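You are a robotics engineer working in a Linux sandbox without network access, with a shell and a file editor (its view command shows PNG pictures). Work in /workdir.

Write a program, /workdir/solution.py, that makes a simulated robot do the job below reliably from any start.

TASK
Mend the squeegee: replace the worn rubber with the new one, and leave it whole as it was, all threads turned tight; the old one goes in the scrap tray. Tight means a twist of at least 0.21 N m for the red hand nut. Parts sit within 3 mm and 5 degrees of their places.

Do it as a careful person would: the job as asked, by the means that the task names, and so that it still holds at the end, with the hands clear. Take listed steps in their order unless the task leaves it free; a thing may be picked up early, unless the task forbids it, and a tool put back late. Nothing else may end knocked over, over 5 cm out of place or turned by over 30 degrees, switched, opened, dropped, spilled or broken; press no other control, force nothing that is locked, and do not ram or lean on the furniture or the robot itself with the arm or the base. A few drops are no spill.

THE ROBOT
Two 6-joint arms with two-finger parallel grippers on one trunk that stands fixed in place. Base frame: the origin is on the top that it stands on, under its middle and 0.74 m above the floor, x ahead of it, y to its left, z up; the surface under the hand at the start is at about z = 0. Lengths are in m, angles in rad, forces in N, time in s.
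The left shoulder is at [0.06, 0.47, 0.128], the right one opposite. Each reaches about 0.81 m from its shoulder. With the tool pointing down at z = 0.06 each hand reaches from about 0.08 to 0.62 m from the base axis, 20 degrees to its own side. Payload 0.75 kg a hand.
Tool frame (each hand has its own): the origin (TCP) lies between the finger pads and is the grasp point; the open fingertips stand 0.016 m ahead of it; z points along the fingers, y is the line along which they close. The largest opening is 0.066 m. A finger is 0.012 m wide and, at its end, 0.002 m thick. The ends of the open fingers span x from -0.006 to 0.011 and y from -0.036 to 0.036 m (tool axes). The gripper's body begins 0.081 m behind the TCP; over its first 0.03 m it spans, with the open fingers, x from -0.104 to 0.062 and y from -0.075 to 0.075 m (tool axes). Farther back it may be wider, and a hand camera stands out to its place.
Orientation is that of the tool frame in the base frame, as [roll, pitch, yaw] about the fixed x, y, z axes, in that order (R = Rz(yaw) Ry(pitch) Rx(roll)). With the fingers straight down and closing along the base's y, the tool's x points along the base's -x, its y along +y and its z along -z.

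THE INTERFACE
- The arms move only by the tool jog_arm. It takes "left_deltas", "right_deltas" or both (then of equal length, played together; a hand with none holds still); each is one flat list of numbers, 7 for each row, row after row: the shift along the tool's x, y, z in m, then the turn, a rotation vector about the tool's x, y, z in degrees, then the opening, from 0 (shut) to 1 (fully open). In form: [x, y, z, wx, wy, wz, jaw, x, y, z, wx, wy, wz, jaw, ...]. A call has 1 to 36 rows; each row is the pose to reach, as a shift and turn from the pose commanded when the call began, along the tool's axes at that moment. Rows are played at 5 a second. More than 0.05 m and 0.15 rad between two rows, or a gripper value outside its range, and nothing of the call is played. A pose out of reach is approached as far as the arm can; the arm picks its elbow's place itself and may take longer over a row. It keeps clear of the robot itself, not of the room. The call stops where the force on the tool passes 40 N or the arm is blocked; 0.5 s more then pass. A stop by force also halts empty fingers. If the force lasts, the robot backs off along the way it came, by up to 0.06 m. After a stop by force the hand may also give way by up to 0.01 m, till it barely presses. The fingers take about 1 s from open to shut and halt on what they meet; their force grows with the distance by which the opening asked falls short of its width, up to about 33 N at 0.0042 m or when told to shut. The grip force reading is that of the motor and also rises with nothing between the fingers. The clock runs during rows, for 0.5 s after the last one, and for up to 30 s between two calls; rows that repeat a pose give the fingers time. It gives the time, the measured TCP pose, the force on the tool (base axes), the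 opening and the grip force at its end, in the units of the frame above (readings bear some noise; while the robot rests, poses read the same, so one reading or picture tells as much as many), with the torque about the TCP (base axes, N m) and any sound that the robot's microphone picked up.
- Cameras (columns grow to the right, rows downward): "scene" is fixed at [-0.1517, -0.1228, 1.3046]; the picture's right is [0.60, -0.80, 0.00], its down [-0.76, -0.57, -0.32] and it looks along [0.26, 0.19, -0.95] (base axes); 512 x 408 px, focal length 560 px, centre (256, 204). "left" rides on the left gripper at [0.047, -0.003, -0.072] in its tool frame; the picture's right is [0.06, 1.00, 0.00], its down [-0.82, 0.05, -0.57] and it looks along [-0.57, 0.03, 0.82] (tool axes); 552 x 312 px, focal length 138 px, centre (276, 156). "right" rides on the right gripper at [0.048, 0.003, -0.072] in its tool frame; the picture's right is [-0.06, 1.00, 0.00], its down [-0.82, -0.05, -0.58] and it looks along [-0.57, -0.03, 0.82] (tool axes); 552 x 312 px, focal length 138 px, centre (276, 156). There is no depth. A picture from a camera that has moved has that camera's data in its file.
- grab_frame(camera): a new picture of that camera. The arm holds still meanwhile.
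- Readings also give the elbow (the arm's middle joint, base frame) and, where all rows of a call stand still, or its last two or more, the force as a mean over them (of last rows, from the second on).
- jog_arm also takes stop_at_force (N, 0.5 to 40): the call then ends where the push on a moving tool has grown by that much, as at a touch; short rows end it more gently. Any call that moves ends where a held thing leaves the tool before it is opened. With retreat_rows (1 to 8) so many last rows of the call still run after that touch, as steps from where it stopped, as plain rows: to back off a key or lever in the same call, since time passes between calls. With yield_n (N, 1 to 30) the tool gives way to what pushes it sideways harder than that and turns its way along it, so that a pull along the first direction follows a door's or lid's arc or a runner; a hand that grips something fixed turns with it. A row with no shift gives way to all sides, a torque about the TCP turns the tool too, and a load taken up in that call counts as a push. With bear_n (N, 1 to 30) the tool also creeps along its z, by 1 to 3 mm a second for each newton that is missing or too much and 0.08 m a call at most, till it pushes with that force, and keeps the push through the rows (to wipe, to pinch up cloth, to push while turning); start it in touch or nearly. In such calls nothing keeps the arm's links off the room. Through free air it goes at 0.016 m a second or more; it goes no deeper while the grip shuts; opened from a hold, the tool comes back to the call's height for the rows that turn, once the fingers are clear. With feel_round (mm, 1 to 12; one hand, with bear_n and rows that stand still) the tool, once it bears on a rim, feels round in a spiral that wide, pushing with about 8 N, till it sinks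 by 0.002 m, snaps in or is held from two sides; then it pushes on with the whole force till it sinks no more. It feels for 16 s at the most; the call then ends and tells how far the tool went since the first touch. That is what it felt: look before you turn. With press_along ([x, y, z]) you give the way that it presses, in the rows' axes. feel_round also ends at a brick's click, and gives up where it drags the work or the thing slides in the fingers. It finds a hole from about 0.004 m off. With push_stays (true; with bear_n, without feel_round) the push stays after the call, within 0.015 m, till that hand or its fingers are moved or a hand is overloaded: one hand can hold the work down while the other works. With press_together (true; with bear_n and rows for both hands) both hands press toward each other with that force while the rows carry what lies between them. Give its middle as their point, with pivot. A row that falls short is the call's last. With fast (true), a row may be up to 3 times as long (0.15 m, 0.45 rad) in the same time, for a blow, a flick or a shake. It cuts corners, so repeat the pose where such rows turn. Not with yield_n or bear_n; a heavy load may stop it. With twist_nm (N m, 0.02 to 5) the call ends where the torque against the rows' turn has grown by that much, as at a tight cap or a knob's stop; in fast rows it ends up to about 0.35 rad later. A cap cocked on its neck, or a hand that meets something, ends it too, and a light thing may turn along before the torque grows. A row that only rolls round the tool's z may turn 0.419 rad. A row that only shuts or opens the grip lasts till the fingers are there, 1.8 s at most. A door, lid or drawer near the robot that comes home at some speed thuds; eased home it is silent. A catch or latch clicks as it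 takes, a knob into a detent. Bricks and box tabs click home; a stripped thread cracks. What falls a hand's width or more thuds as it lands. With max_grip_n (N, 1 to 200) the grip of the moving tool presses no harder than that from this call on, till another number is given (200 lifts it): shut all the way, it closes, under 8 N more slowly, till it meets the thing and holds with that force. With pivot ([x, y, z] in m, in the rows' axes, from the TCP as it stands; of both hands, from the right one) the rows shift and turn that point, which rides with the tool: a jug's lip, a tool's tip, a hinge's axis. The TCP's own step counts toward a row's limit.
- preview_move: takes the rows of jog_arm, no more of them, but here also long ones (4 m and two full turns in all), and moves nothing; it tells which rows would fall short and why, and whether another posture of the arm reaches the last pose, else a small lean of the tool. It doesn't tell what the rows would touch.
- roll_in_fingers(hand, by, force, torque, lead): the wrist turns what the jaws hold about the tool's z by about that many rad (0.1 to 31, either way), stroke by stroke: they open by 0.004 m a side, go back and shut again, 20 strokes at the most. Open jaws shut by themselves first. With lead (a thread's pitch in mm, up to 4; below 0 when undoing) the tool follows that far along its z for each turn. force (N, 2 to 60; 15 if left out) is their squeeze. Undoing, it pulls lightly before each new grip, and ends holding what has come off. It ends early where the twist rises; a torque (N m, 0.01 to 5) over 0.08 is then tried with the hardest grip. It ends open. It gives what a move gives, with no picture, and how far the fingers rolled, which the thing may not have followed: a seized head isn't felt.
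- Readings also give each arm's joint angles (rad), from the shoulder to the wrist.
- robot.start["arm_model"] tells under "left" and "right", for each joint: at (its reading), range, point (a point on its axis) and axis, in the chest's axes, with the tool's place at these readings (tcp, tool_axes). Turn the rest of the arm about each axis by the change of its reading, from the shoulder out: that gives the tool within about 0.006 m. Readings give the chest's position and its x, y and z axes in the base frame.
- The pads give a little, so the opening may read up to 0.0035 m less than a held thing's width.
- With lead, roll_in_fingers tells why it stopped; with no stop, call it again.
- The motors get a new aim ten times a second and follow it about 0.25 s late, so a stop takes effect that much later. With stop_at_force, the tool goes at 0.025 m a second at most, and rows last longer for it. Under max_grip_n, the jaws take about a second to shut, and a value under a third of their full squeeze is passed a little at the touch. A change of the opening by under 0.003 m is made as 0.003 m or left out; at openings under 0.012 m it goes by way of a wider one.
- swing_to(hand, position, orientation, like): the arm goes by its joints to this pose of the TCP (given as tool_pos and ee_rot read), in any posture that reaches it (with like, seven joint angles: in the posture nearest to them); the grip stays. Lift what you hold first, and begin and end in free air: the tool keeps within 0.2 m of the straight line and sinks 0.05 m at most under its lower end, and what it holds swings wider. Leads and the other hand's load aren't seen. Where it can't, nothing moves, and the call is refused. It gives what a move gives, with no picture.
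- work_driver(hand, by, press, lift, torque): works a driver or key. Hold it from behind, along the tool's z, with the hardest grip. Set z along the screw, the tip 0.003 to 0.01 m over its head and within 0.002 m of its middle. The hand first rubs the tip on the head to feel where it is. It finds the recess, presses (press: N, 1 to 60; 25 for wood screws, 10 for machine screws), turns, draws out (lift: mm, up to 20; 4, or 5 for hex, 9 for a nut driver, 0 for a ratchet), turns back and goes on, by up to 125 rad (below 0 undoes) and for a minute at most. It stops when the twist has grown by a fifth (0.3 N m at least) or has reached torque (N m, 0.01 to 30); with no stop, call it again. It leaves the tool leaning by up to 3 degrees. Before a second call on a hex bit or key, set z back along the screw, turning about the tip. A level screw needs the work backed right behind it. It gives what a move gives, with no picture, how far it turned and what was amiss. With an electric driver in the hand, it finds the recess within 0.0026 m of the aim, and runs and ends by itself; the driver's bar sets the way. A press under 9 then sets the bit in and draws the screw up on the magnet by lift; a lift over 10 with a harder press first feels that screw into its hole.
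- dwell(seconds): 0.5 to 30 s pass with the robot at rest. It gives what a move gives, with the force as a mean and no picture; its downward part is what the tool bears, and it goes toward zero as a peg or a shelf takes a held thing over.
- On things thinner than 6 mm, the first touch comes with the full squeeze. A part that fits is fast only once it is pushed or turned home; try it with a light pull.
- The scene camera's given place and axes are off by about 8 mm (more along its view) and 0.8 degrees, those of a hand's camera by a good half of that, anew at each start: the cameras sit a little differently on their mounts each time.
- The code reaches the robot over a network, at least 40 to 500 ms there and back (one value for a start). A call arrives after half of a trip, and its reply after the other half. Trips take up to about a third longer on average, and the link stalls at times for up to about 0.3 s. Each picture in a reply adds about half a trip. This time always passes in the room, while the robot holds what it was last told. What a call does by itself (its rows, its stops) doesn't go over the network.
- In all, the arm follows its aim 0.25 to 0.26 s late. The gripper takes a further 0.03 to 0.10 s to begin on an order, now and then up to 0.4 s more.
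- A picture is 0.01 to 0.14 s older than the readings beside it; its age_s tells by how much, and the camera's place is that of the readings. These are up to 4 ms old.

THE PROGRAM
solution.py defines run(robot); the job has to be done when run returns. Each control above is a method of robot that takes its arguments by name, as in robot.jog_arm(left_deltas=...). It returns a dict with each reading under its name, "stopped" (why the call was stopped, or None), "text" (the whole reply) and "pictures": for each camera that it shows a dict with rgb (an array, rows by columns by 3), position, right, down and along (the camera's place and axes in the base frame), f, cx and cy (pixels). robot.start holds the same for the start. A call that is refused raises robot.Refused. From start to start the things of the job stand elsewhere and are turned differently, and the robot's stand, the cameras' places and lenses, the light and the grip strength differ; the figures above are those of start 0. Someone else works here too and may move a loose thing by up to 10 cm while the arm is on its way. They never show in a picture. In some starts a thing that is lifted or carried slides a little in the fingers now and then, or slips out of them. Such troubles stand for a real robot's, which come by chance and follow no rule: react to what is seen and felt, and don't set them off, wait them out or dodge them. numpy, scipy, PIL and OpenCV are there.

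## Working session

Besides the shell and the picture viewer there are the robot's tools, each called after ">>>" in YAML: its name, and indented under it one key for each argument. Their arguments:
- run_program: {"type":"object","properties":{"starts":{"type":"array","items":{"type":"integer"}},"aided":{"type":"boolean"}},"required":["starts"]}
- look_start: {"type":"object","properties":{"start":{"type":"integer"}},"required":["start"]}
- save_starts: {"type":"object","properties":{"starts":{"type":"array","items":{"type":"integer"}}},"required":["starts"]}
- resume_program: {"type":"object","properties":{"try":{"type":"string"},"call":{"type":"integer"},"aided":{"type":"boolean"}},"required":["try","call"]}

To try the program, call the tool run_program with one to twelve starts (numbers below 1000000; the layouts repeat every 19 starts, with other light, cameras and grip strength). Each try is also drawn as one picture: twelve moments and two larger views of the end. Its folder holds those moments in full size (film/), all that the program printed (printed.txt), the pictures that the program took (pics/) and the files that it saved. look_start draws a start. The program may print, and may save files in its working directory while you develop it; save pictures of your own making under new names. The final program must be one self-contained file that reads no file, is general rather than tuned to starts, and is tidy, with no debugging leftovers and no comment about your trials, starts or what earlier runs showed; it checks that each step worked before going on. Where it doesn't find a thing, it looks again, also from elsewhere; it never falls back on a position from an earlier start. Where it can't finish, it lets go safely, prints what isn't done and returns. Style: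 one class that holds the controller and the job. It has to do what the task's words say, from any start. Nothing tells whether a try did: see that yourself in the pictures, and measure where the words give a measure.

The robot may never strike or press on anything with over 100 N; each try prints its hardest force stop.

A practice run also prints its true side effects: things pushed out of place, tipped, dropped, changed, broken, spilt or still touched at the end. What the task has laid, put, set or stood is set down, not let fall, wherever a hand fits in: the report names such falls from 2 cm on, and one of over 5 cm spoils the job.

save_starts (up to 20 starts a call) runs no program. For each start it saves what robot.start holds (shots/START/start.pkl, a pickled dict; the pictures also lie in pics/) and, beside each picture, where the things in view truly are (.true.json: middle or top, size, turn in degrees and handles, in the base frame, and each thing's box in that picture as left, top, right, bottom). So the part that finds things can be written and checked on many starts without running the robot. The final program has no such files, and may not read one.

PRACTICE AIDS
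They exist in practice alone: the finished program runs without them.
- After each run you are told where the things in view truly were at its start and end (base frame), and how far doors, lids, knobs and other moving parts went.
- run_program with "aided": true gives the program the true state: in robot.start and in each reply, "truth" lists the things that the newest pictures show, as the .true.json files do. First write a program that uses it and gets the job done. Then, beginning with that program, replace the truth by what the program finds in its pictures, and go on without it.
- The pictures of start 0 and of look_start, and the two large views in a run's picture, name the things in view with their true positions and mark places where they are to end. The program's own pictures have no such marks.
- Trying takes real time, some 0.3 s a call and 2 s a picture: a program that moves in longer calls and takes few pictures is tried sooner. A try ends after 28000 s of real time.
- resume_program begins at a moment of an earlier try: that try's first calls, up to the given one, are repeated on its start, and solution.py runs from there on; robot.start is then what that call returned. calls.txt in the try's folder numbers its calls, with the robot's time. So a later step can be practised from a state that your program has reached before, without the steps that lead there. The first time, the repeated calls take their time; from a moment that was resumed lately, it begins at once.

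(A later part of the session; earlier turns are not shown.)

```bash
cd /workdir && cat > lg.sh <<'E'
#!/bin/bash
grep -h "STEP\|FAIL\|TROUBLE\|AT \|plan\|identify\|INJECT \|STOP\|Traceback\|Error\|SLID" /workdir/runs/$1*/dev.txt | grep -v "STOP INJ\|INJECTED slip$\|'play', 'send'" | cut -c1-${2:-165}
E
chmod +x lg.sh; ./lg.sh 028_start1; echo; ./lg.sh 028_start7 | head -90
```

```text
#0 t=0 STEP survey
#31 t=58 STEP make_room
  #33 v009 r identify new rubber merit 0.11 (0.12/0.10) fits 1 2s [269.4 -82.    4.5] yaw 90 tilt 0 | true [ 157. -292.    5.] yaw 56 tilt 0
  #36 v010 l identify new rubber merit 0.81 (0.90/0.71) fits 3 2s [ 161.2 -295.4    4.5] yaw 56 tilt 0 | true [ 157. -292.    5.] yaw 56 tilt 0
  #39 v011 r identify new rubber merit 0.96 (0.96/0.96) fits 1 0s [ 160.3 -295.7    4.5] yaw 57 tilt 0 | true [ 157. -292.    5.] yaw 56 tilt 0
  AT new rubber [ 160.3 -295.7    4.5] yaw 57 tilt 0 | true [ 157. -292.    5.] yaw 56 tilt 0
  #41 v012 r identify tray merit 0.20 (0.20/0.20) fits 1 1s [ 269.8 -249.8   15. ] yaw 90 tilt 0 | true [243. 225.  15.] yaw 6 tilt 0
  #43 v013 r identify tray merit 0.77 (0.81/0.72) fits 3 1s [237.1 227.4  15. ] yaw 7 tilt 0 | true [243. 225.  15.] yaw 6 tilt 0
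  #46 v014 l identify tray merit 0.94 (0.96/0.92) fits 1 0s [236.6 223.6  15. ] yaw 7 tilt 0 | true [243. 225.  15.] yaw 6 tilt 0
  AT tray [236.6 223.6  15. ] yaw 7 tilt 0 | true [243. 225.  15.] yaw 6 tilt 0
#46 t=104 STEP take_off left nut
INJECT left nut #120 at [195.9  34.9  93. ] width 0.0
TROUBLE take off left nut: the left nut slipped out of the fingers
#122 t=245 STEP take_off left nut
  #126 v032 l identify left nut merit 0.85 (0.85/0.85) fits 4 2s [70.7 32.6  8. ] yaw 0 tilt 180
  #128 v033 l identify left nut merit 0.89 (0.90/0.89) fits 2 1s [71.3 32.4  8. ] yaw 0 tilt 180
  AT left nut [71.3 32.4  8. ] yaw 0 tilt 180
  #130 v034 l identify left nut merit 0.86 (0.88/0.84) fits 2 1s [71.3 32.6  8. ] yaw 0 tilt 180
  AT left nut [71.3 32.6  8. ] yaw 0 tilt 180
  plan left nut to [120. 120.   0.] tilt 0 None 0.0s
  plan left nut to [120. 120.   0.] tilt 0 None 0.0s
  plan left nut to [160.  60.   0.] tilt 0 None 0.0s
  plan left nut to [116.2 120.    2.6] tilt 20 None 0.2s
  plan left nut to [156.2  60.    2.6] tilt 20 None 0.2s
  plan left nut to [109.  120.   14.7] tilt 90 left tip [ 0.6 -0.6 11.6] yaw -135 lean -52 5.8s
INJECT left nut #151 at [126.7 125.3  88.6] width 0.0
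TROUBLE take off left nut: the left nut slipped out of the fingers
#153 t=315 STEP take_off left nut
  #157 v039 l identify left nut merit 0.89 (0.89/0.89) fits 5 2s [90.3 90.8  8. ] yaw 0 tilt 180 | true [95. 96.  8.] yaw 27 tilt 180
  #159 v040 l identify left nut merit 0.88 (0.88/0.88) fits 2 1s [90.4 91.1  8. ] yaw 0 tilt 180 | true [95. 96.  8.] yaw 27 tilt 180
  AT left nut [90.4 91.1  8. ] yaw 0 tilt 180 | true [95. 96.  8.] yaw 27 tilt 180
  AT left nut [90.4 91.1  8. ] yaw 0 tilt 180 | true [95. 96.  8.] yaw 27 tilt 180
#159 t=329 STEP take_off right nut
INJECT right nut #243 at [ 295.4 -261.6   49.1] width 0.0
TROUBLE take off right nut: the right nut slipped out of the fingers
#245 t=492 STEP take_off right nut
  #248 v059 r identify right nut merit 0.86 (0.87/0.84) fits 4 2s [ 177.2 -203.     8. ] yaw 0 tilt 180 | true [ 176. -199.    8.] yaw 10 tilt 180
  #250 v060 r identify right nut merit 0.90 (0.90/0.89) fits 2 1s [ 177.6 -203.1    8. ] yaw 0 tilt 180 | true [ 176. -199.    8.] yaw 10 tilt 180
  AT right nut [ 177.6 -203.1    8. ] yaw 0 tilt 180 | true [ 176. -199.    8.] yaw 10 tilt 180
  #252 v061 r identify right nut merit 0.90 (0.90/0.89) fits 2 1s [ 177.8 -203.     8. ] yaw 0 tilt 180 | true [ 176. -199.    8.] yaw 10 tilt 180
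  AT right nut [ 177.8 -203.     8. ] yaw 0 tilt 180 | true [ 176. -199.    8.] yaw 10 tilt 180
  plan right nut to [ 240. -240.    0.] tilt 0 None 0.0s
  plan right nut to [ 240. -240.    0.] tilt 0 None 0.0s
  plan right nut to [160. -60.   0.] tilt 0 None 0.0s
  plan right nut to [ 236.2 -240.     2.6] tilt 20 None 0.2s
  plan right nut to [156.2 -60.    2.6] tilt 20 None 0.2s
  plan right nut to [ 229.  -240.    14.7] tilt 90 right tip [-0.4 -0.4 11.8] yaw 135 lean 35 8.6s
  #274 SLID right nut [0.6 0.2 0.5] [ 0.1 -5.1  0.1]
  #288 v068 r identify right nut merit 0.76 (0.83/0.81) fits 2 1s [ 235.6 -243.    13.1] yaw 178 tilt 91 | true [ 233. -241.   15.] yaw 179 tilt 90
  AT right nut [ 235.6 -243.    13.1] yaw 178 tilt 91 | true [ 233. -241.   15.] yaw 179 tilt 90
  plan right nut to [ 240. -240.    0.] tilt 0 right tip [-3.  -3.2  8. ] yaw -3 lean 35 1.8s
  AT right nut [ 240.1 -240.5    8. ] yaw 135 tilt 0 | true [ 237. -238.   16.] yaw 136 tilt 1
#317 t=642 STEP take_off clamp bar
  plan clamp bar to [140. -80.   0.] tilt 0 right tip [-0. -0.  2.] yaw 91 lean 0 0.1s
INJECT clamp bar #351 at [143.2 -72.9  24.2] width 0.0295
#378 t=734 STEP take_off clamp bar
  #381 v084 r identify clamp bar merit 0.89 (0.95/0.94) fits 1 1s [140.3 -77.9   8.3] yaw -0 tilt 2 | true [142. -73.   6.] yaw -2 tilt 0
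  AT clamp bar [140.3 -77.9   8.3] yaw -0 tilt 2 | true [142. -73.   6.] yaw -2 tilt 0
  AT clamp bar [140.3 -77.9   8.3] yaw -0 tilt 2 | true [142. -73.   6.] yaw -2 tilt 0
#381 t=740 STEP scrap worn rubber
  #385 v085 l identify tray merit 0.96 (0.97/0.95) fits 1 1s [236.  223.2  15. ] yaw 7 tilt 0 | true [243. 225.  15.] yaw 6 tilt 0
  AT tray [236.  223.2  15. ] yaw 7 tilt 0 | true [243. 225.  15.] yaw 6 tilt 0
  plan worn rubber to [247.9 224.8   4. ] tilt 0 left tip [-12.  -0.   2.] yaw -89 lean -0 0.1s
INJECT worn rubber #410 at [215.8 -61.7  41.5] width 0.0473
INJECT worn rubber #415 at [111.  118.2  95.2] width 0.0
TROUBLE scrap worn rubber: the worn rubber slipped out of the fingers
#416 t=802 STEP scrap worn rubber
  #420 v090 l identify tray merit 0.91 (0.91/0.91) fits 1 1s [237.6 224.9  15. ] yaw 7 tilt 0 | true [245. 226.  15.] yaw 6 tilt 0
  AT tray [237.6 224.9  15. ] yaw 7 tilt 0 | true [245. 226.  15.] yaw 6 tilt 0
  #422 v091 l identify worn rubber merit 0.81 (0.92/0.81) fits 8 6s [138.8  91.4  20.8] yaw -24 tilt 20 | true [143.  95.  21.] yaw -25 tilt 14
  #424 v092 l identify worn rubber merit 0.81 (0.90/0.84) fits 1 0s [138.4  91.2  21. ] yaw -24 tilt 20 | true [143.  95.  21.] yaw -25 tilt 14
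  AT worn rubber [138.4  91.2  21. ] yaw -24 tilt 20 | true [143.  95.  21.] yaw -25 tilt 14
  #426 v093 l identify worn rubber merit 0.86 (0.93/0.92) fits 1 0s [138.1  90.7  21.2] yaw -23 tilt 19 | true [143.  95.  21.] yaw -25 tilt 14
  AT worn rubber [138.1  90.7  21.2] yaw -23 tilt 19 | true [143.  95.  21.] yaw -25 tilt 14
  plan worn rubber to [249.5 226.4   4. ] tilt 0 left tip [-12.   0.   2.] yaw -116 lean 7 0.8s
  #465 v100 l identify tray merit 0.96 (0.97/0.95) fits 1 0s [237.7 223.3  15. ] yaw 9 tilt 0 | true [245. 225.  15.] yaw 7 tilt 0
  AT tray [237.7 223.3  15. ] yaw 9 tilt 0 | true [245. 225.  15.] yaw 7 tilt 0
  #467 v101 l identify worn rubber merit 0.88 (0.94/0.94) fits 6 4s [236.5 233.2   9.5] yaw 23 tilt 1 | true [243. 235.   9.] yaw 22 tilt 0
  #469 v102 l identify worn rubber merit 0.88 (0.95/0.94) fits 1 0s [236.  233.5  10.6] yaw 23 tilt 0 | true [243. 235.   9.] yaw 22 tilt 0
  AT worn rubber [236.  233.5  10.6] yaw 23 tilt 0 | true [243. 235.   9.] yaw 22 tilt 0
  AT worn rubber [236.  233.5  10.6] yaw 23 tilt 0 | true [243. 235.   9.] yaw 22 tilt 0
#469 t=893 STEP put_on new rubber
  #472 v103 r identify new rubber merit 0.96 (0.97/0.96) fits 1 0s [ 160.5 -295.9    4.5] yaw 57 tilt 0 | true [ 157. -292.    5.] yaw 56 tilt 0
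  AT new rubber [ 160.5 -295.9    4.5] yaw 57 tilt 0 | true [ 157. -292.    5.] yaw 56 tilt 0
  plan new rubber to [229.7 -51.2  20. ] tilt 0 right tip [-12.   0.   2.] yaw 147 lean -0 0.1s
INJECT new rubber #491 at [ 198.1 -246.9   94.8] width 0.0
TROUBLE put on new rubber: the new rubber slipped out of the fingers
#493 t=935 STEP put_on new rubber
  #496 v108 r identify new rubber merit 0.89 (0.97/0.93) fits 6 4s [ 202.9 -252.9   10.3] yaw 21 tilt 3 | true [ 200. -250.   11.] yaw 20 tilt 4
  #498 v109 r identify new rubber merit 0.90 (0.97/0.95) fits 1 0s [ 202.9 -253.2   10.6] yaw 21 tilt 4 | true [ 200. -250.   11.] yaw 20 tilt 4
  AT new rubber [ 202.9 -253.2   10.6] yaw 21 tilt 4 | true [ 200. -250.   11.] yaw 20 tilt 4
  #500 v110 r identify new rubber merit 0.90 (0.97/0.95) fits 1 0s [ 203.  -253.1   10.7] yaw 21 tilt 3 | true [ 200. -250.   11.] yaw 20 tilt 4
  AT new rubber [ 203.  -253.1   10.7] yaw 21 tilt 3 | true [ 200. -250.   11.] yaw 20 tilt 4
  plan new rubber to [229.6 -52.2  20. ] tilt 0 right tip [-12.  25.   2.] yaw 111 lean -3 0.2s
INJECT new rubber #519 at [222.2 -20.5  75.9] width 0.0
TROUBLE put on new rubber: the new rubber slipped out of the fingers
#521 t=984 STEP put_on new rubber
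  #525 v116 r identify new rubber merit 0.90 (0.97/0.96) fits 4 4s [183.5 -45.2  15.3] yaw -0 tilt 24 | true [185. -42.  15.] yaw -2 tilt 22
  #527 v117 r identify new rubber merit 0.80 (0.87/0.86) fits 1 1s [182.5 -44.9  14.8] yaw -1 tilt 23 | true [185. -42.  15.] yaw -2 tilt 22
  AT new rubber [182.5 -44.9  14.8] yaw -1 tilt 23 | true [185. -42.  15.] yaw -2 tilt 22
  #529 v118 r identify new rubber merit 0.86 (0.94/0.91) fits 1 1s [182.9 -44.9  15. ] yaw -1 tilt 23 | true [185. -42.  15.] yaw -2 tilt 22
  AT new rubber [182.9 -44.9  15. ] yaw -1 tilt 23 | true [185. -42.  15.] yaw -2 tilt 22
  plan new rubber to [229.5 -52.   20. ] tilt 0 None 1.4s
  plan new rubber to [  60. -200.    0.] tilt 0 None 1.5s
  plan new rubber to [100. -60.   0.] tilt 0 None 1.6s
  #529 t=1000 FAIL ['put_on', 'fetch'] 
TROUBLE put on new rubber: the new rubber is out of reach
#529 t=1000 STEP put_on new rubber
  #531 v119 r identify new rubber merit 0.89 (0.95/0.94) fits 1 1s [182.8 -45.   15. ] yaw -1 tilt 23 | true [185. -42.  15.] yaw -2 tilt 22
  AT new rubber [182.8 -45.   15. ] yaw -1 tilt 23 | true [185. -42.  15.] yaw -2 tilt 22
  plan new rubber to [229.4 -52.   20. ] tilt 0 None 1.9s
  plan new rubber to [  60. -200.    0.] tilt 0 None 2.3s
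  plan new rubber to [100. -60.   0.] tilt 0 None 2.3s
  #531 t=1007 FAIL ['put_on', 'fetch'] 
TROUBLE put on new rubber: the new rubber is out of reach
#531 t=1007 STEP put_on new rubber
  #533 v120 r identify new rubber merit 0.85 (0.92/0.90) fits 1 1s [182.7 -44.9  15.3] yaw -1 tilt 23 | true [185. -42.  15.] yaw -2 tilt 22
  AT new rubber [182.7 -44.9  15.3] yaw -1 tilt 23 | true [185. -42.  15.] yaw -2 tilt 22
  plan new rubber to [229.4 -52.1  20. ] tilt 0 None 1.9s
  plan new rubber to [  60. -200.    0.] tilt 0 None 2.3s
  plan new rubber to [100. -60.   0.] tilt 0 None 1.6s
  #533 t=1017 FAIL ['put_on', 'fetch'] 
TROUBLE put on new rubber: the new rubber is out of reach
#533 t=1017 STEP put_on new rubber
  #535 v121 r identify new rubber merit 0.88 (0.94/0.94) fits 1 1s [182.7 -45.   15.2] yaw -1 tilt 23 | true [185. -42.  15.] yaw -2 tilt 22
  AT new rubber [182.7 -45.   15.2] yaw -1 tilt 23 | true [185. -42.  15.] yaw -2 tilt 22
  plan new rubber to [229.4 -52.   20. ] tilt 0 None 1.8s
  plan new rubber to [  60. -200.    0.] tilt 0 None 2.1s
  plan new rubber to [100. -60.   0.] tilt 0 None 1.5s
  #535 t=1026 FAIL ['put_on', 'fetch'] 
TROUBLE put on new rubber: the new rubber is out of reach
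#535 t=1026 STEP withdraw

#0 t=0 STEP survey
#31 t=50 STEP make_room
  #33 v009 r identify new rubber merit 0.86 (0.93/0.78) fits 2 1s [ 172.7 -112.7    4.5] yaw 5 tilt 0 | true [ 174. -112.    5.] yaw 6 tilt 0
  #35 v010 r identify new rubber merit 0.96 (0.96/0.96) fits 1 0s [ 172.2 -112.2    4.5] yaw 6 tilt 0 | true [ 174. -112.    5.] yaw 6 tilt 0
  AT new rubber [ 172.2 -112.2    4.5] yaw 6 tilt 0 | true [ 174. -112.    5.] yaw 6 tilt 0
  #37 v011 r identify tray merit 0.70 (0.76/0.64) fits 4 2s [201.3 181.   15. ] yaw 174 tilt 0 | true [198. 174.  15.] yaw -5 tilt 0
  #40 v012 l identify tray merit 0.97 (0.98/0.97) fits 1 0s [199.5 175.9  15. ] yaw 174 tilt 0 | true [198. 174.  15.] yaw -5 tilt 0
  AT tray [199.5 175.9  15. ] yaw 174 tilt 0 | true [198. 174.  15.] yaw -5 tilt 0
#40 t=74 STEP take_off left nut
INJECT left nut #114 at [ 278.4 -122.1   94.7] width 0.0
TROUBLE take off left nut: the left nut slipped out of the fingers
#116 t=196 STEP take_off left nut
  #120 v030 r identify left nut merit 0.86 (0.93/0.92) fits 84 50s [ 278.6 -103.9   48. ] yaw 2 tilt 3 | true [ 279. -104.   49.] yaw 116 tilt 0
  #122 v031 r identify left nut merit 0.87 (0.93/0.92) fits 2 1s [ 278.6 -104.4   48.4] yaw 1 tilt 3 | true [ 279. -104.   49.] yaw 116 tilt 0
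  AT left nut [ 278.6 -104.4   48.4] yaw 1 tilt 3 | true [ 279. -104.   49.] yaw 116 tilt 0
  #124 v032 r identify left nut merit 0.87 (0.93/0.92) fits 2 1s [ 278.7 -104.4   48.6] yaw 2 tilt 2 | true [ 279. -104.   49.] yaw 116 tilt 0
  AT left nut [ 278.7 -104.4   48.6] yaw 2 tilt 2 | true [ 279. -104.   49.] yaw 116 tilt 0
  plan left nut to [ 280. -300.    0.] tilt 0 right tip [-4.   0.   5.8] yaw 2 lean -0 0.1s
  AT left nut [ 281.3 -301.     8. ] yaw 45 tilt 0 | true [ 283. -298.   16.] yaw 158 tilt 1
#159 t=278 STEP take_off right nut
INJECT right nut #236 at [ 258.  -173.6   91.1] width 0.0
TROUBLE take off right nut: the right nut slipped out of the fingers
#238 t=400 STEP take_off right nut
  #242 v058 r identify right nut merit 0.72 (0.74/0.69) fits 76 41s [ 177.3 -235.8    8. ] yaw -0 tilt 180
  #244 v059 r identify right nut merit 0.77 (0.80/0.74) fits 2 1s [ 177.9 -235.3    8. ] yaw -0 tilt 180
  AT right nut [ 177.9 -235.3    8. ] yaw -0 tilt 180
  #246 v060 r identify right nut merit 0.80 (0.83/0.78) fits 2 1s [ 178.  -235.3    8. ] yaw -0 tilt 180
  AT right nut [ 178.  -235.3    8. ] yaw -0 tilt 180
  plan right nut to [ 180. -280.    0.] tilt 0 None 0.0s
  plan right nut to [ 180. -280.    0.] tilt 0 None 0.0s
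  plan right nut to [100. -60.   0.] tilt 0 None 0.0s
  plan right nut to [ 176.2 -280.     2.6] tilt 20 None 0.1s
  plan right nut to [ 96.2 -60.    2.6] tilt 20 None 0.1s
  plan right nut to [ 169.  -280.    14.7] tilt 90 right tip [-0.  -0.6 11.8] yaw 90 lean 35 4.2s
  #267 SLID right nut [ 0.9 -0.2  1.2] [-0.  -7.  -0.1]
  #281 v067 r identify right nut merit 0.82 (0.90/0.87) fits 2 1s [ 184.8 -282.9   15. ] yaw -126 tilt 88 | true [ 188. -282.   15.] yaw 135 tilt 90
  AT right nut [ 184.8 -282.9   15. ] yaw -126 tilt 88 | true [ 188. -282.   15.] yaw 135 tilt 90
  plan right nut to [ 180. -280.    0.] tilt 0 right tip [-0.  -4.2  7.8] yaw 135 lean 35 2.0s
INJECT right nut #306 at [ 190.7 -277.7   26.5] width 0.0
TROUBLE take off right nut: the right nut slipped out of the fingers
#308 t=555 STEP take_off right nut
  #313 v073 r identify right nut merit 0.83 (0.83/0.82) fits 51 17s [ 263.2 -245.     8. ] yaw 0 tilt 180 | true [ 266. -244.    8.] yaw 182 tilt 180
  #315 v074 r identify right nut merit 0.80 (0.82/0.79) fits 2 1s [ 262.8 -245.2    8. ] yaw 0 tilt 180 | true [ 266. -244.    8.] yaw 182 tilt 180
  AT right nut [ 262.8 -245.2    8. ] yaw 0 tilt 180 | true [ 266. -244.    8.] yaw 182 tilt 180
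  #317 v075 r identify right nut merit 0.78 (0.79/0.76) fits 2 1s [ 262.8 -245.5    8. ] yaw 0 tilt 180 | true [ 266. -244.    8.] yaw 182 tilt 180
  AT right nut [ 262.8 -245.5    8. ] yaw 0 tilt 180 | true [ 266. -244.    8.] yaw 182 tilt 180
  plan right nut to [ 180. -300.    0.] tilt 0 None 0.0s
  plan right nut to [ 180. -300.    0.] tilt 0 None 0.0s
  plan right nut to [100. -60.   0.] tilt 0 None 0.0s
  plan right nut to [ 176.2 -300.     2.6] tilt 20 None 0.1s
  plan right nut to [ 96.2 -60.    2.6] tilt 20 None 0.1s
  plan right nut to [ 169.  -300.    14.7] tilt 90 right tip [ 0.   0.6 11.8] yaw -90 lean 35 2.4s
  #339 SLID right nut [0.6 0.2 1.3] [-0.2 -7.4 -0.3]
  #357 v082 r identify right nut merit 0.81 (0.89/0.85) fits 2 1s [ 180.8 -304.5   14.9] yaw 63 tilt 86 | true [ 185. -305.   15.] yaw 135 tilt 90
  AT right nut [ 180.8 -304.5   14.9] yaw 63 tilt 86 | true [ 185. -305.   15.] yaw 135 tilt 90
  plan right nut to [ 180. -300.    0.] tilt 0 right tip [0.1 4.1 7.7] yaw 137 lean 35 1.9s
  AT right nut [ 178.3 -300.8    8. ] yaw 45 tilt 0 | true [ 185. -299.   14.] yaw 211 tilt 3
#385 t=708 STEP take_off clamp bar
  plan clamp bar to [  60. -200.    0.] tilt 0 right tip [-0.  0.  2.] yaw 90 lean -0 0.0s
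INJECT clamp bar #415 at [  58.1 -194.3   94.7] width 0.0
TROUBLE take off clamp bar: the clamp bar slipped out of the fingers
#417 t=753 STEP take_off clamp bar
  #420 v097 r identify clamp bar merit 0.89 (0.94/0.84) fits 2 2s [  95.2 -173.2    6. ] yaw 4 tilt 0 | true [  98. -175.    6.] yaw 5 tilt 0
  #422 v098 r identify clamp bar merit 0.88 (0.94/0.83) fits 1 0s [  95.1 -173.2    6. ] yaw 5 tilt 0 | true [  98. -175.    6.] yaw 5 tilt 0
  AT clamp bar [  95.1 -173.2    6. ] yaw 5 tilt 0 | true [  98. -175.    6.] yaw 5 tilt 0
  AT clamp bar [  95.1 -173.2    6. ] yaw 5 tilt 0 | true [  98. -175.    6.] yaw 5 tilt 0
#422 t=762 STEP scrap worn rubber
  #426 v099 l identify tray merit 0.98 (0.98/0.97) fits 1 1s [199.4 175.9  15. ] yaw 174 tilt 0 | true [198. 174.  15.] yaw -5 tilt 0
  AT tray [199.4 175.9  15. ] yaw 174 tilt 0 | true [198. 174.  15.] yaw -5 tilt 0
  plan worn rubber to [187.4 177.2   4. ] tilt 0 left tip [-12.    0.    3.3] yaw 89 lean 12 1.6s
INJECT worn rubber #461 at [248.7 -23.3  90.6] width 0.0
TROUBLE scrap worn rubber: the worn rubber slipped out of the fingers
#463 t=815 STEP scrap worn rubber
  #467 v109 l identify tray merit 0.97 (0.98/0.97) fits 1 0s [199.2 175.2  15. ] yaw 174 tilt 0 | true [198. 174.  15.] yaw -5 tilt 0
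  AT tray [199.2 175.2  15. ] yaw 174 tilt 0 | true [198. 174.  15.] yaw -5 tilt 0
  #470 v110 r identify worn rubber merit 0.56 (0.64/0.47) fits 10 8s [238.3 -96.6   4.5] yaw 2 tilt 0 | true [235. -97.  14.] yaw 0 tilt 24
  #472 v111 r identify worn rubber merit 0.68 (0.78/0.70) fits 13 9s [233.4 -97.4  15.2] yaw 179 tilt 25 | true [235. -97.  14.] yaw 0 tilt 24
  #474 v112 r identify worn rubber merit 0.68 (0.76/0.72) fits 9 9s [233.3 -97.4  14.4] yaw 179 tilt 25 | true [235. -97.  14.] yaw 0 tilt 24
  AT worn rubber [233.3 -97.4  14.4] yaw 179 tilt 25 | true [235. -97.  14.] yaw 0 tilt 24
  #476 v113 r identify worn rubber merit 0.70 (0.76/0.75) fits 12 10s [234.3 -95.5  14.4] yaw -2 tilt 27 | true [235. -97.  14.] yaw 0 tilt 24
  AT worn rubber [234.3 -95.5  14.4] yaw -2 tilt 27 | true [235. -97.  14.] yaw 0 tilt 24
  plan worn rubber to [187.3 178.1   4. ] tilt 0 left tip [-12.  25.   5.] yaw -91 lean -2 1.9s
  #489 t=893 FAIL ['scrap', 'fetch', 'pick'] 
TROUBLE scrap worn rubber: the fingers met something beside the worn rubber
#490 t=895 STEP scrap worn rubber
  #495 v116 l identify tray merit 0.97 (0.97/0.96) fits 1 1s [198.7 175.4  15. ] yaw 174 tilt 0 | true [198. 174.  15.] yaw -5 tilt 0
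  AT tray [198.7 175.4  15. ] yaw 174 tilt 0 | true [198. 174.  15.] yaw -5 tilt 0
  #498 v117 r identify worn rubber merit 0.61 (0.67/0.67) fits 8 8s [234.9 -94.9  14.4] yaw -3 tilt 24 | true [235. -97.  14.] yaw 0 tilt 24
  AT worn rubber [234.9 -94.9  14.4] yaw -3 tilt 24 | true [235. -97.  14.] yaw 0 tilt 24
  #500 v118 r identify worn rubber merit 0.70 (0.77/0.76) fits 9 8s [234.9 -95.3  14.3] yaw -3 tilt 25 | true [235. -97.  14.] yaw 0 tilt 24
```

View /workdir/runs/028_start1/film.png

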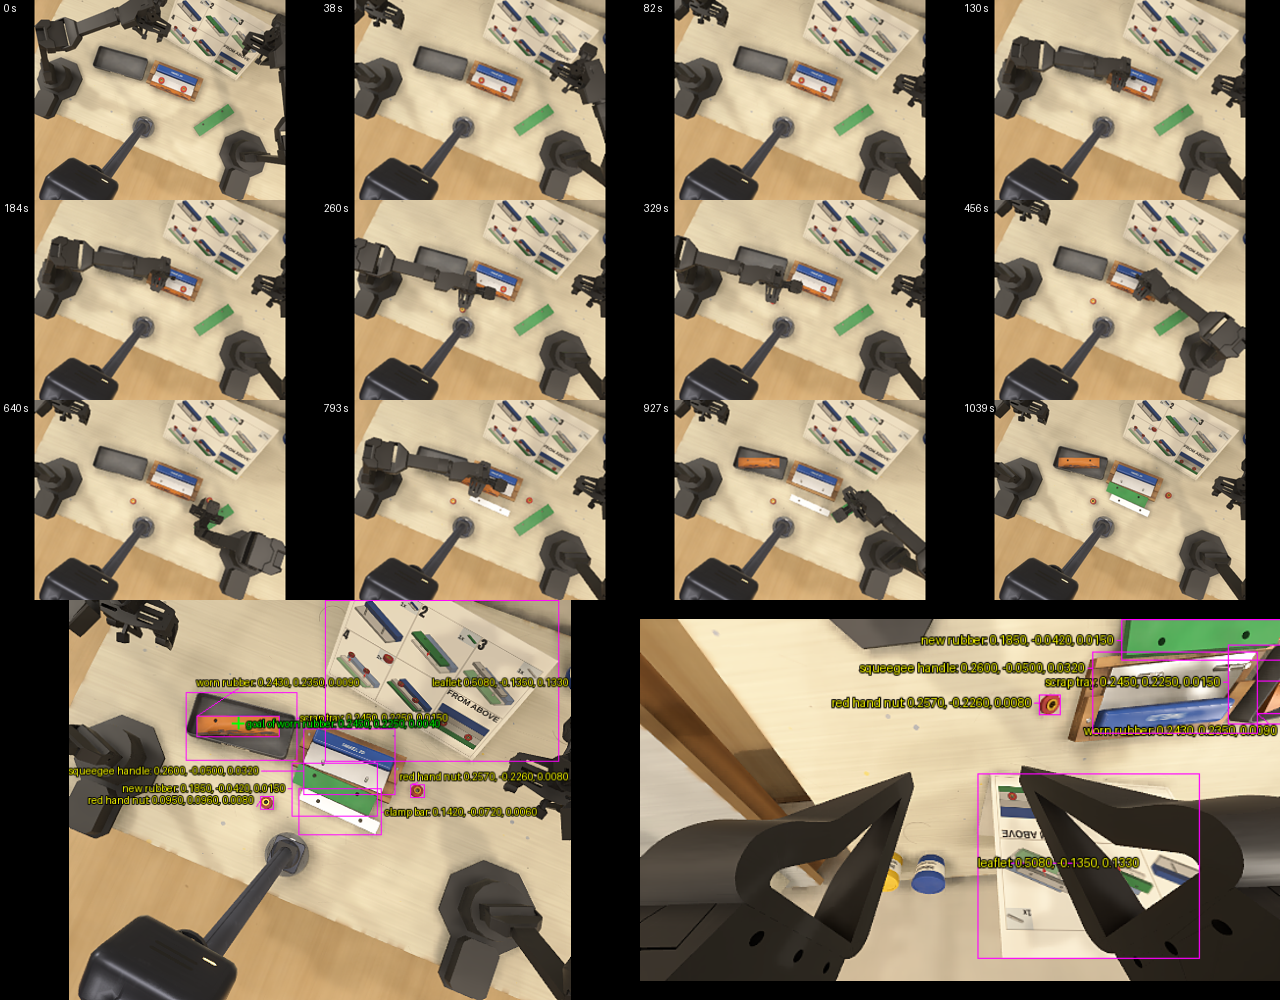

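```bash
cd /workdir && grep -n "plan worn\|sink left\|still_there\| pick \|STOP" runs/028_start7/dev.txt | tail -32 | cut -c1-130; grep "^#48[0-9] \|^#490 " runs/028_start7/trace.txt | cut -c1-190; python3 replay.py 1.5 2 028_start7:114 028_start7:115
```

```text
207:  #415 STOP INJECTED slip
218:  plan worn rubber to [187.4 177.2   4. ] tilt 0 left tip [-12.    0.    3.3] yaw 89 lean 12 1.6s
219:  #430 v100.1 l still_there [ 0.9 -0.6 -0.7] [ 0.2 -0.   0.1] crade 0.92/0.88 hande 0.95/0.87 wornr 0.91/0.88 new r 0.96/0.80 
220:  #436 v101.1 l still_there [ 0.  -0.6 -0.4] [-0.   0.  -0.1] crade 0.90/0.86 hande 0.95/0.88 wornr 0.92/0.89 new r 0.96/0.80 
221:  #440 sink left -1.0 [-1.4  0.5 -1. ] [ 0.2  0.  -0.3] [1.2, -4.2, 8.2]
222:  #441 v102.1 l pick [ 0.  -0.3 -0.3] [ 0.  0. -0.] crade 0.93/0.93 hande 0.97/0.96 wornr 0.91/0.85 new r 0.95/0.77 clamr 0.94
223:  #444 v103.1 l still_there [-0.1 -0.2 -0.1] [-0.  0.  0.] crade 0.88/0.82 hande 0.93/0.87 wornr 0.93/0.88 new r 0.94/0.77 cla
230:  #461 STOP INJECTED slip
242:  plan worn rubber to [187.3 178.1   4. ] tilt 0 left tip [-12.  25.   5.] yaw -91 lean -2 1.9s
243:  #481 v114.1 l still_there [ 0.5 -0.9  0.3] [-0.   0.   0.2] crade 0.74/0.53 hande 0.92/0.91 new r 0.98/0.97 leftt 0.83/0.82 
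244:  #485 v115.1 l still_there [ 0.  -0.1  0.3] [-0.1 -0.1  0.2] crade 0.85/0.82 hande 0.87/0.74 new r 0.91/0.89 leftt 0.81/0.80 
245:  #489 sink left 7.1 [0.3 0.7 7.1] [ 0.3 -0.3  0. ] [-1.9, 4.1, 11.1]
255:  plan worn rubber to [187.3 178.2   4. ] tilt 0 left tip [-12.    0.    6.3] yaw -92 lean -12 1.2s
256:  #505 v119.1 l still_there [ 0.6 -1.1  0.7] [ 0.  -0.1  0.1] crade 0.82/0.50 hande 0.87/0.76 new r 0.91/0.91 leftt 0.82/0.82 
257:  #509 v120.1 l still_there [ 0.2 -0.6 -0.1] [0. 0. 0.] crade 0.78/0.00 hande 0.88/0.75 new r 0.93/0.91 leftt 0.80/0.75 right 
258:  #513 sink left 3.8 [0.5 0.4 3.8] [ 0.3 -0.3 -0.3] [-1.2, 2.7, 11.9]
269:  plan worn rubber to [187.6 177.9   4. ] tilt 0 left tip [-12.  50.   2.] yaw -91 lean 1 1.5s
270:  #531 v125.1 l still_there [ 0.8 -0.7 -0.5] [-0.1  0.1  0.1] crade 0.96/0.92 hande 0.95/0.93 new r 0.92/0.89 leftt 0.83/0.82 
271:  #539 v126.1 l still_there [ 0.4 -0.4 -0.2] [0.  0.1 0. ] crade 0.94/0.92 hande 0.94/0.93 new r 0.91/0.85 leftt 0.82/0.82 rig
272:  #544 sink left 2.6 [-0.1  1.9  2.6] [ 0.7 -0.2  0.1] [-1.2, -0.1, 11.3]
273:  #545 v127.1 l pick [ 0.5 -0.5 -0.1] [-0.1  0.1  0. ] crade 0.93/0.93 hande 0.96/0.95 new r 0.91/0.84 leftt 0.81/0.75 right 0
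274:  #552 STOP stopped in row 2 (left hand): the force on the tool passed its limit at 40 N (the readings are from after the 
284:  plan worn rubber to [187.3 178.    4. ] tilt 0 left tip [-12.   0.   5.] yaw -92 lean -1 1.8s
285:  #568 v131.1 l still_there [ 0.1 -0.6  0.1] [-0.   0.   0.2] crade 0.74/0.27 hande 0.87/0.81 new r 0.94/0.82 leftt 0.81/0.80 
286:  #577 v132.1 l still_there [ 0.  -0.6 -0. ] [ 0.1 -0.   0.1] crade 0.79/0.20 hande 0.87/0.74 new r 0.95/0.91 leftt 0.83/0.82 
287:  #581 sink left 14.6 [ 0.4 -0.6 14.6] [-0.3 -0.2  0.2] [-1.0, -0.7, 10.9]
297:  plan worn rubber to [187.2 178.1   4. ] tilt 0 left tip [-12. -25.   2.] yaw -92 lean 3 3.4s
298:  #597 v136.1 l still_there [ 0.8 -0.4 -0.6] [-0.1  0.2  0.1] crade 0.85/0.75 hande 0.97/0.96 new r 0.97/0.96 leftt 0.76/0.71 
301:  plan worn rubber to [187.2 178.1   4. ] tilt 0 left tip [-12.   25.    6.3] yaw -92 lean -12 2.9s
302:  #607 v138.1 l still_there [-0.5 -0.7  0.6] [ 0.1 -0.1  0. ] crade 0.59/0.10 hande 0.90/0.81 new r 0.90/0.89 leftt 0.80/0.75 
303:  #611 v139.1 l still_there [-0.  -0.3  0. ] [-0.1 -0.  -0. ] crade 0.58/0.00 hande 0.87/0.72 new r 0.84/0.80 leftt 0.81/0.78 
304:  #616 sink left 6.1 [-1.3 -0.2  6.1] [-0.  -0.2 -0. ] [-4.0, 5.8, 12.8]
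#480 t=884.0 l jaws<pick<fetch rows 3 [0. 0. 0.] [0. 0. 0.] jaw 1.00 -> [229.3 -75.1  82.9] [152.2  -0.3  87.7] F[-1.9, 16.3, -1.9] M[-0.18, 0.07, 0.07] w65.5 q[1.431, 0.766, 0.0, 0.949, -0.
#482 t=886.1 l jaws<pick<fetch rows 3 [0. 0. 0.] [0. 0. 0.] jaw 0.97 -> [229.2 -75.3  83. ] [152.2  -0.3  87.7] F[-1.9, 15.2, -0.5] M[-0.13, 0.08, 0.07] w65.5 q[1.431, 0.766, 0.0, 0.948, -0.
#483 t=887.3 l step<settle<pick rows 3 [  1.8 -12.2  37.5] [-0.6 -0.6 -3. ] jaw 0.97 -> [230.9 -78.5  48.7] [151.5   2.3  88.9] F[-0.5, -2.6, 4.6] M[0.14, 0.07, -0.01] w65.5 q[1.431, 0.785, 
#484 t=888.2 l step<settle<pick rows 2 [-1.3  2.1 -1.7] [ 0.2 -0.1 -0.6] jaw 0.97 -> [232.  -77.2  46.6] [151.8   1.8  89.5] F[-2.0, 16.1, 0.4] M[-0.09, -0.07, -0.12] w65.5 q[1.428, 0.791, 0
#486 t=890.1 l step<sink<pick rows 2 [ 0.2  2.5 -1.7] [-0.2 -1.4 -0.8] jaw 0.97 -> [232.7 -78.   40.2] [151.8   2.8  89.5] F[2.2, -15.9, -1.4] M[0.14, 0.07, -0.04] w65.5 q[1.426, 0.791, 0.0,
#487 t=891.1 l step<sink<pick rows 2 [ 3.3 -8.1 15.1] [0.2 1.  0.5] jaw 0.97 -> [233.5 -77.1  35.5] [151.5   3.1  89.5] F[0.2, -3.8, 3.7] M[0.19, 0.06, -0.02] w65.5 q[1.426, 0.791, 0.0, 1.07
#488 t=892.0 l step<sink<pick rows 2 [-0.4 -2.5  3.8] [0.3 0.2 0. ] jaw 0.97 -> [233.5 -76.5  31.2] [151.8   2.7  89.7] F[-2.9, 16.2, 3.5] M[-0.1, 0.07, -0.02] w65.1 q[1.426, 0.798, 0.0, 1.0
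#489 t=893.0 l step<sink<pick rows 2 [-0.6 -7.4  4.3] [-0.2 -0.3  0.7] jaw 0.97 -> [233.3 -76.7  31.3] [151.5   2.6  89.6] F[-1.9, 4.1, 11.1] M[0.49, 0.39, 0.09] w65.1 q[1.428, 0.799, 0.0, 1
#490 t=894.6 l step<rise<let_go rows 5 [ -5.1  40.5 -73.4] [-0.5 -1.2 -0.8] jaw 0.97 -> [233.3 -77.2  88.2] [151.4   2.2  89.5] F[0.0, 0.4, -5.5] M[-0.13, -0.07, 0.02] w65.5 q[1.428, 0.75, 0
028_start7:114 481 {'cradle': (0.87, 0.8), 'handle': (0.88, 0.86), 'new rubber': (0.98, 0.97), 'left nut': (0.83, 0.82), 'right nut': (0.85, 0.82), 'clamp bar': (0.56, 0.33), 'worn rubber': (0.69, 0.62)}
028_start7:115 485 {'cradle': (0.75, 0.4), 'handle': (0.87, 0.76), 'new rubber': (0.91, 0.89), 'left nut': (0.81, 0.8), 'right nut': (0.82, 0.82), 'worn rubber': (0.65, 0.64)}
```

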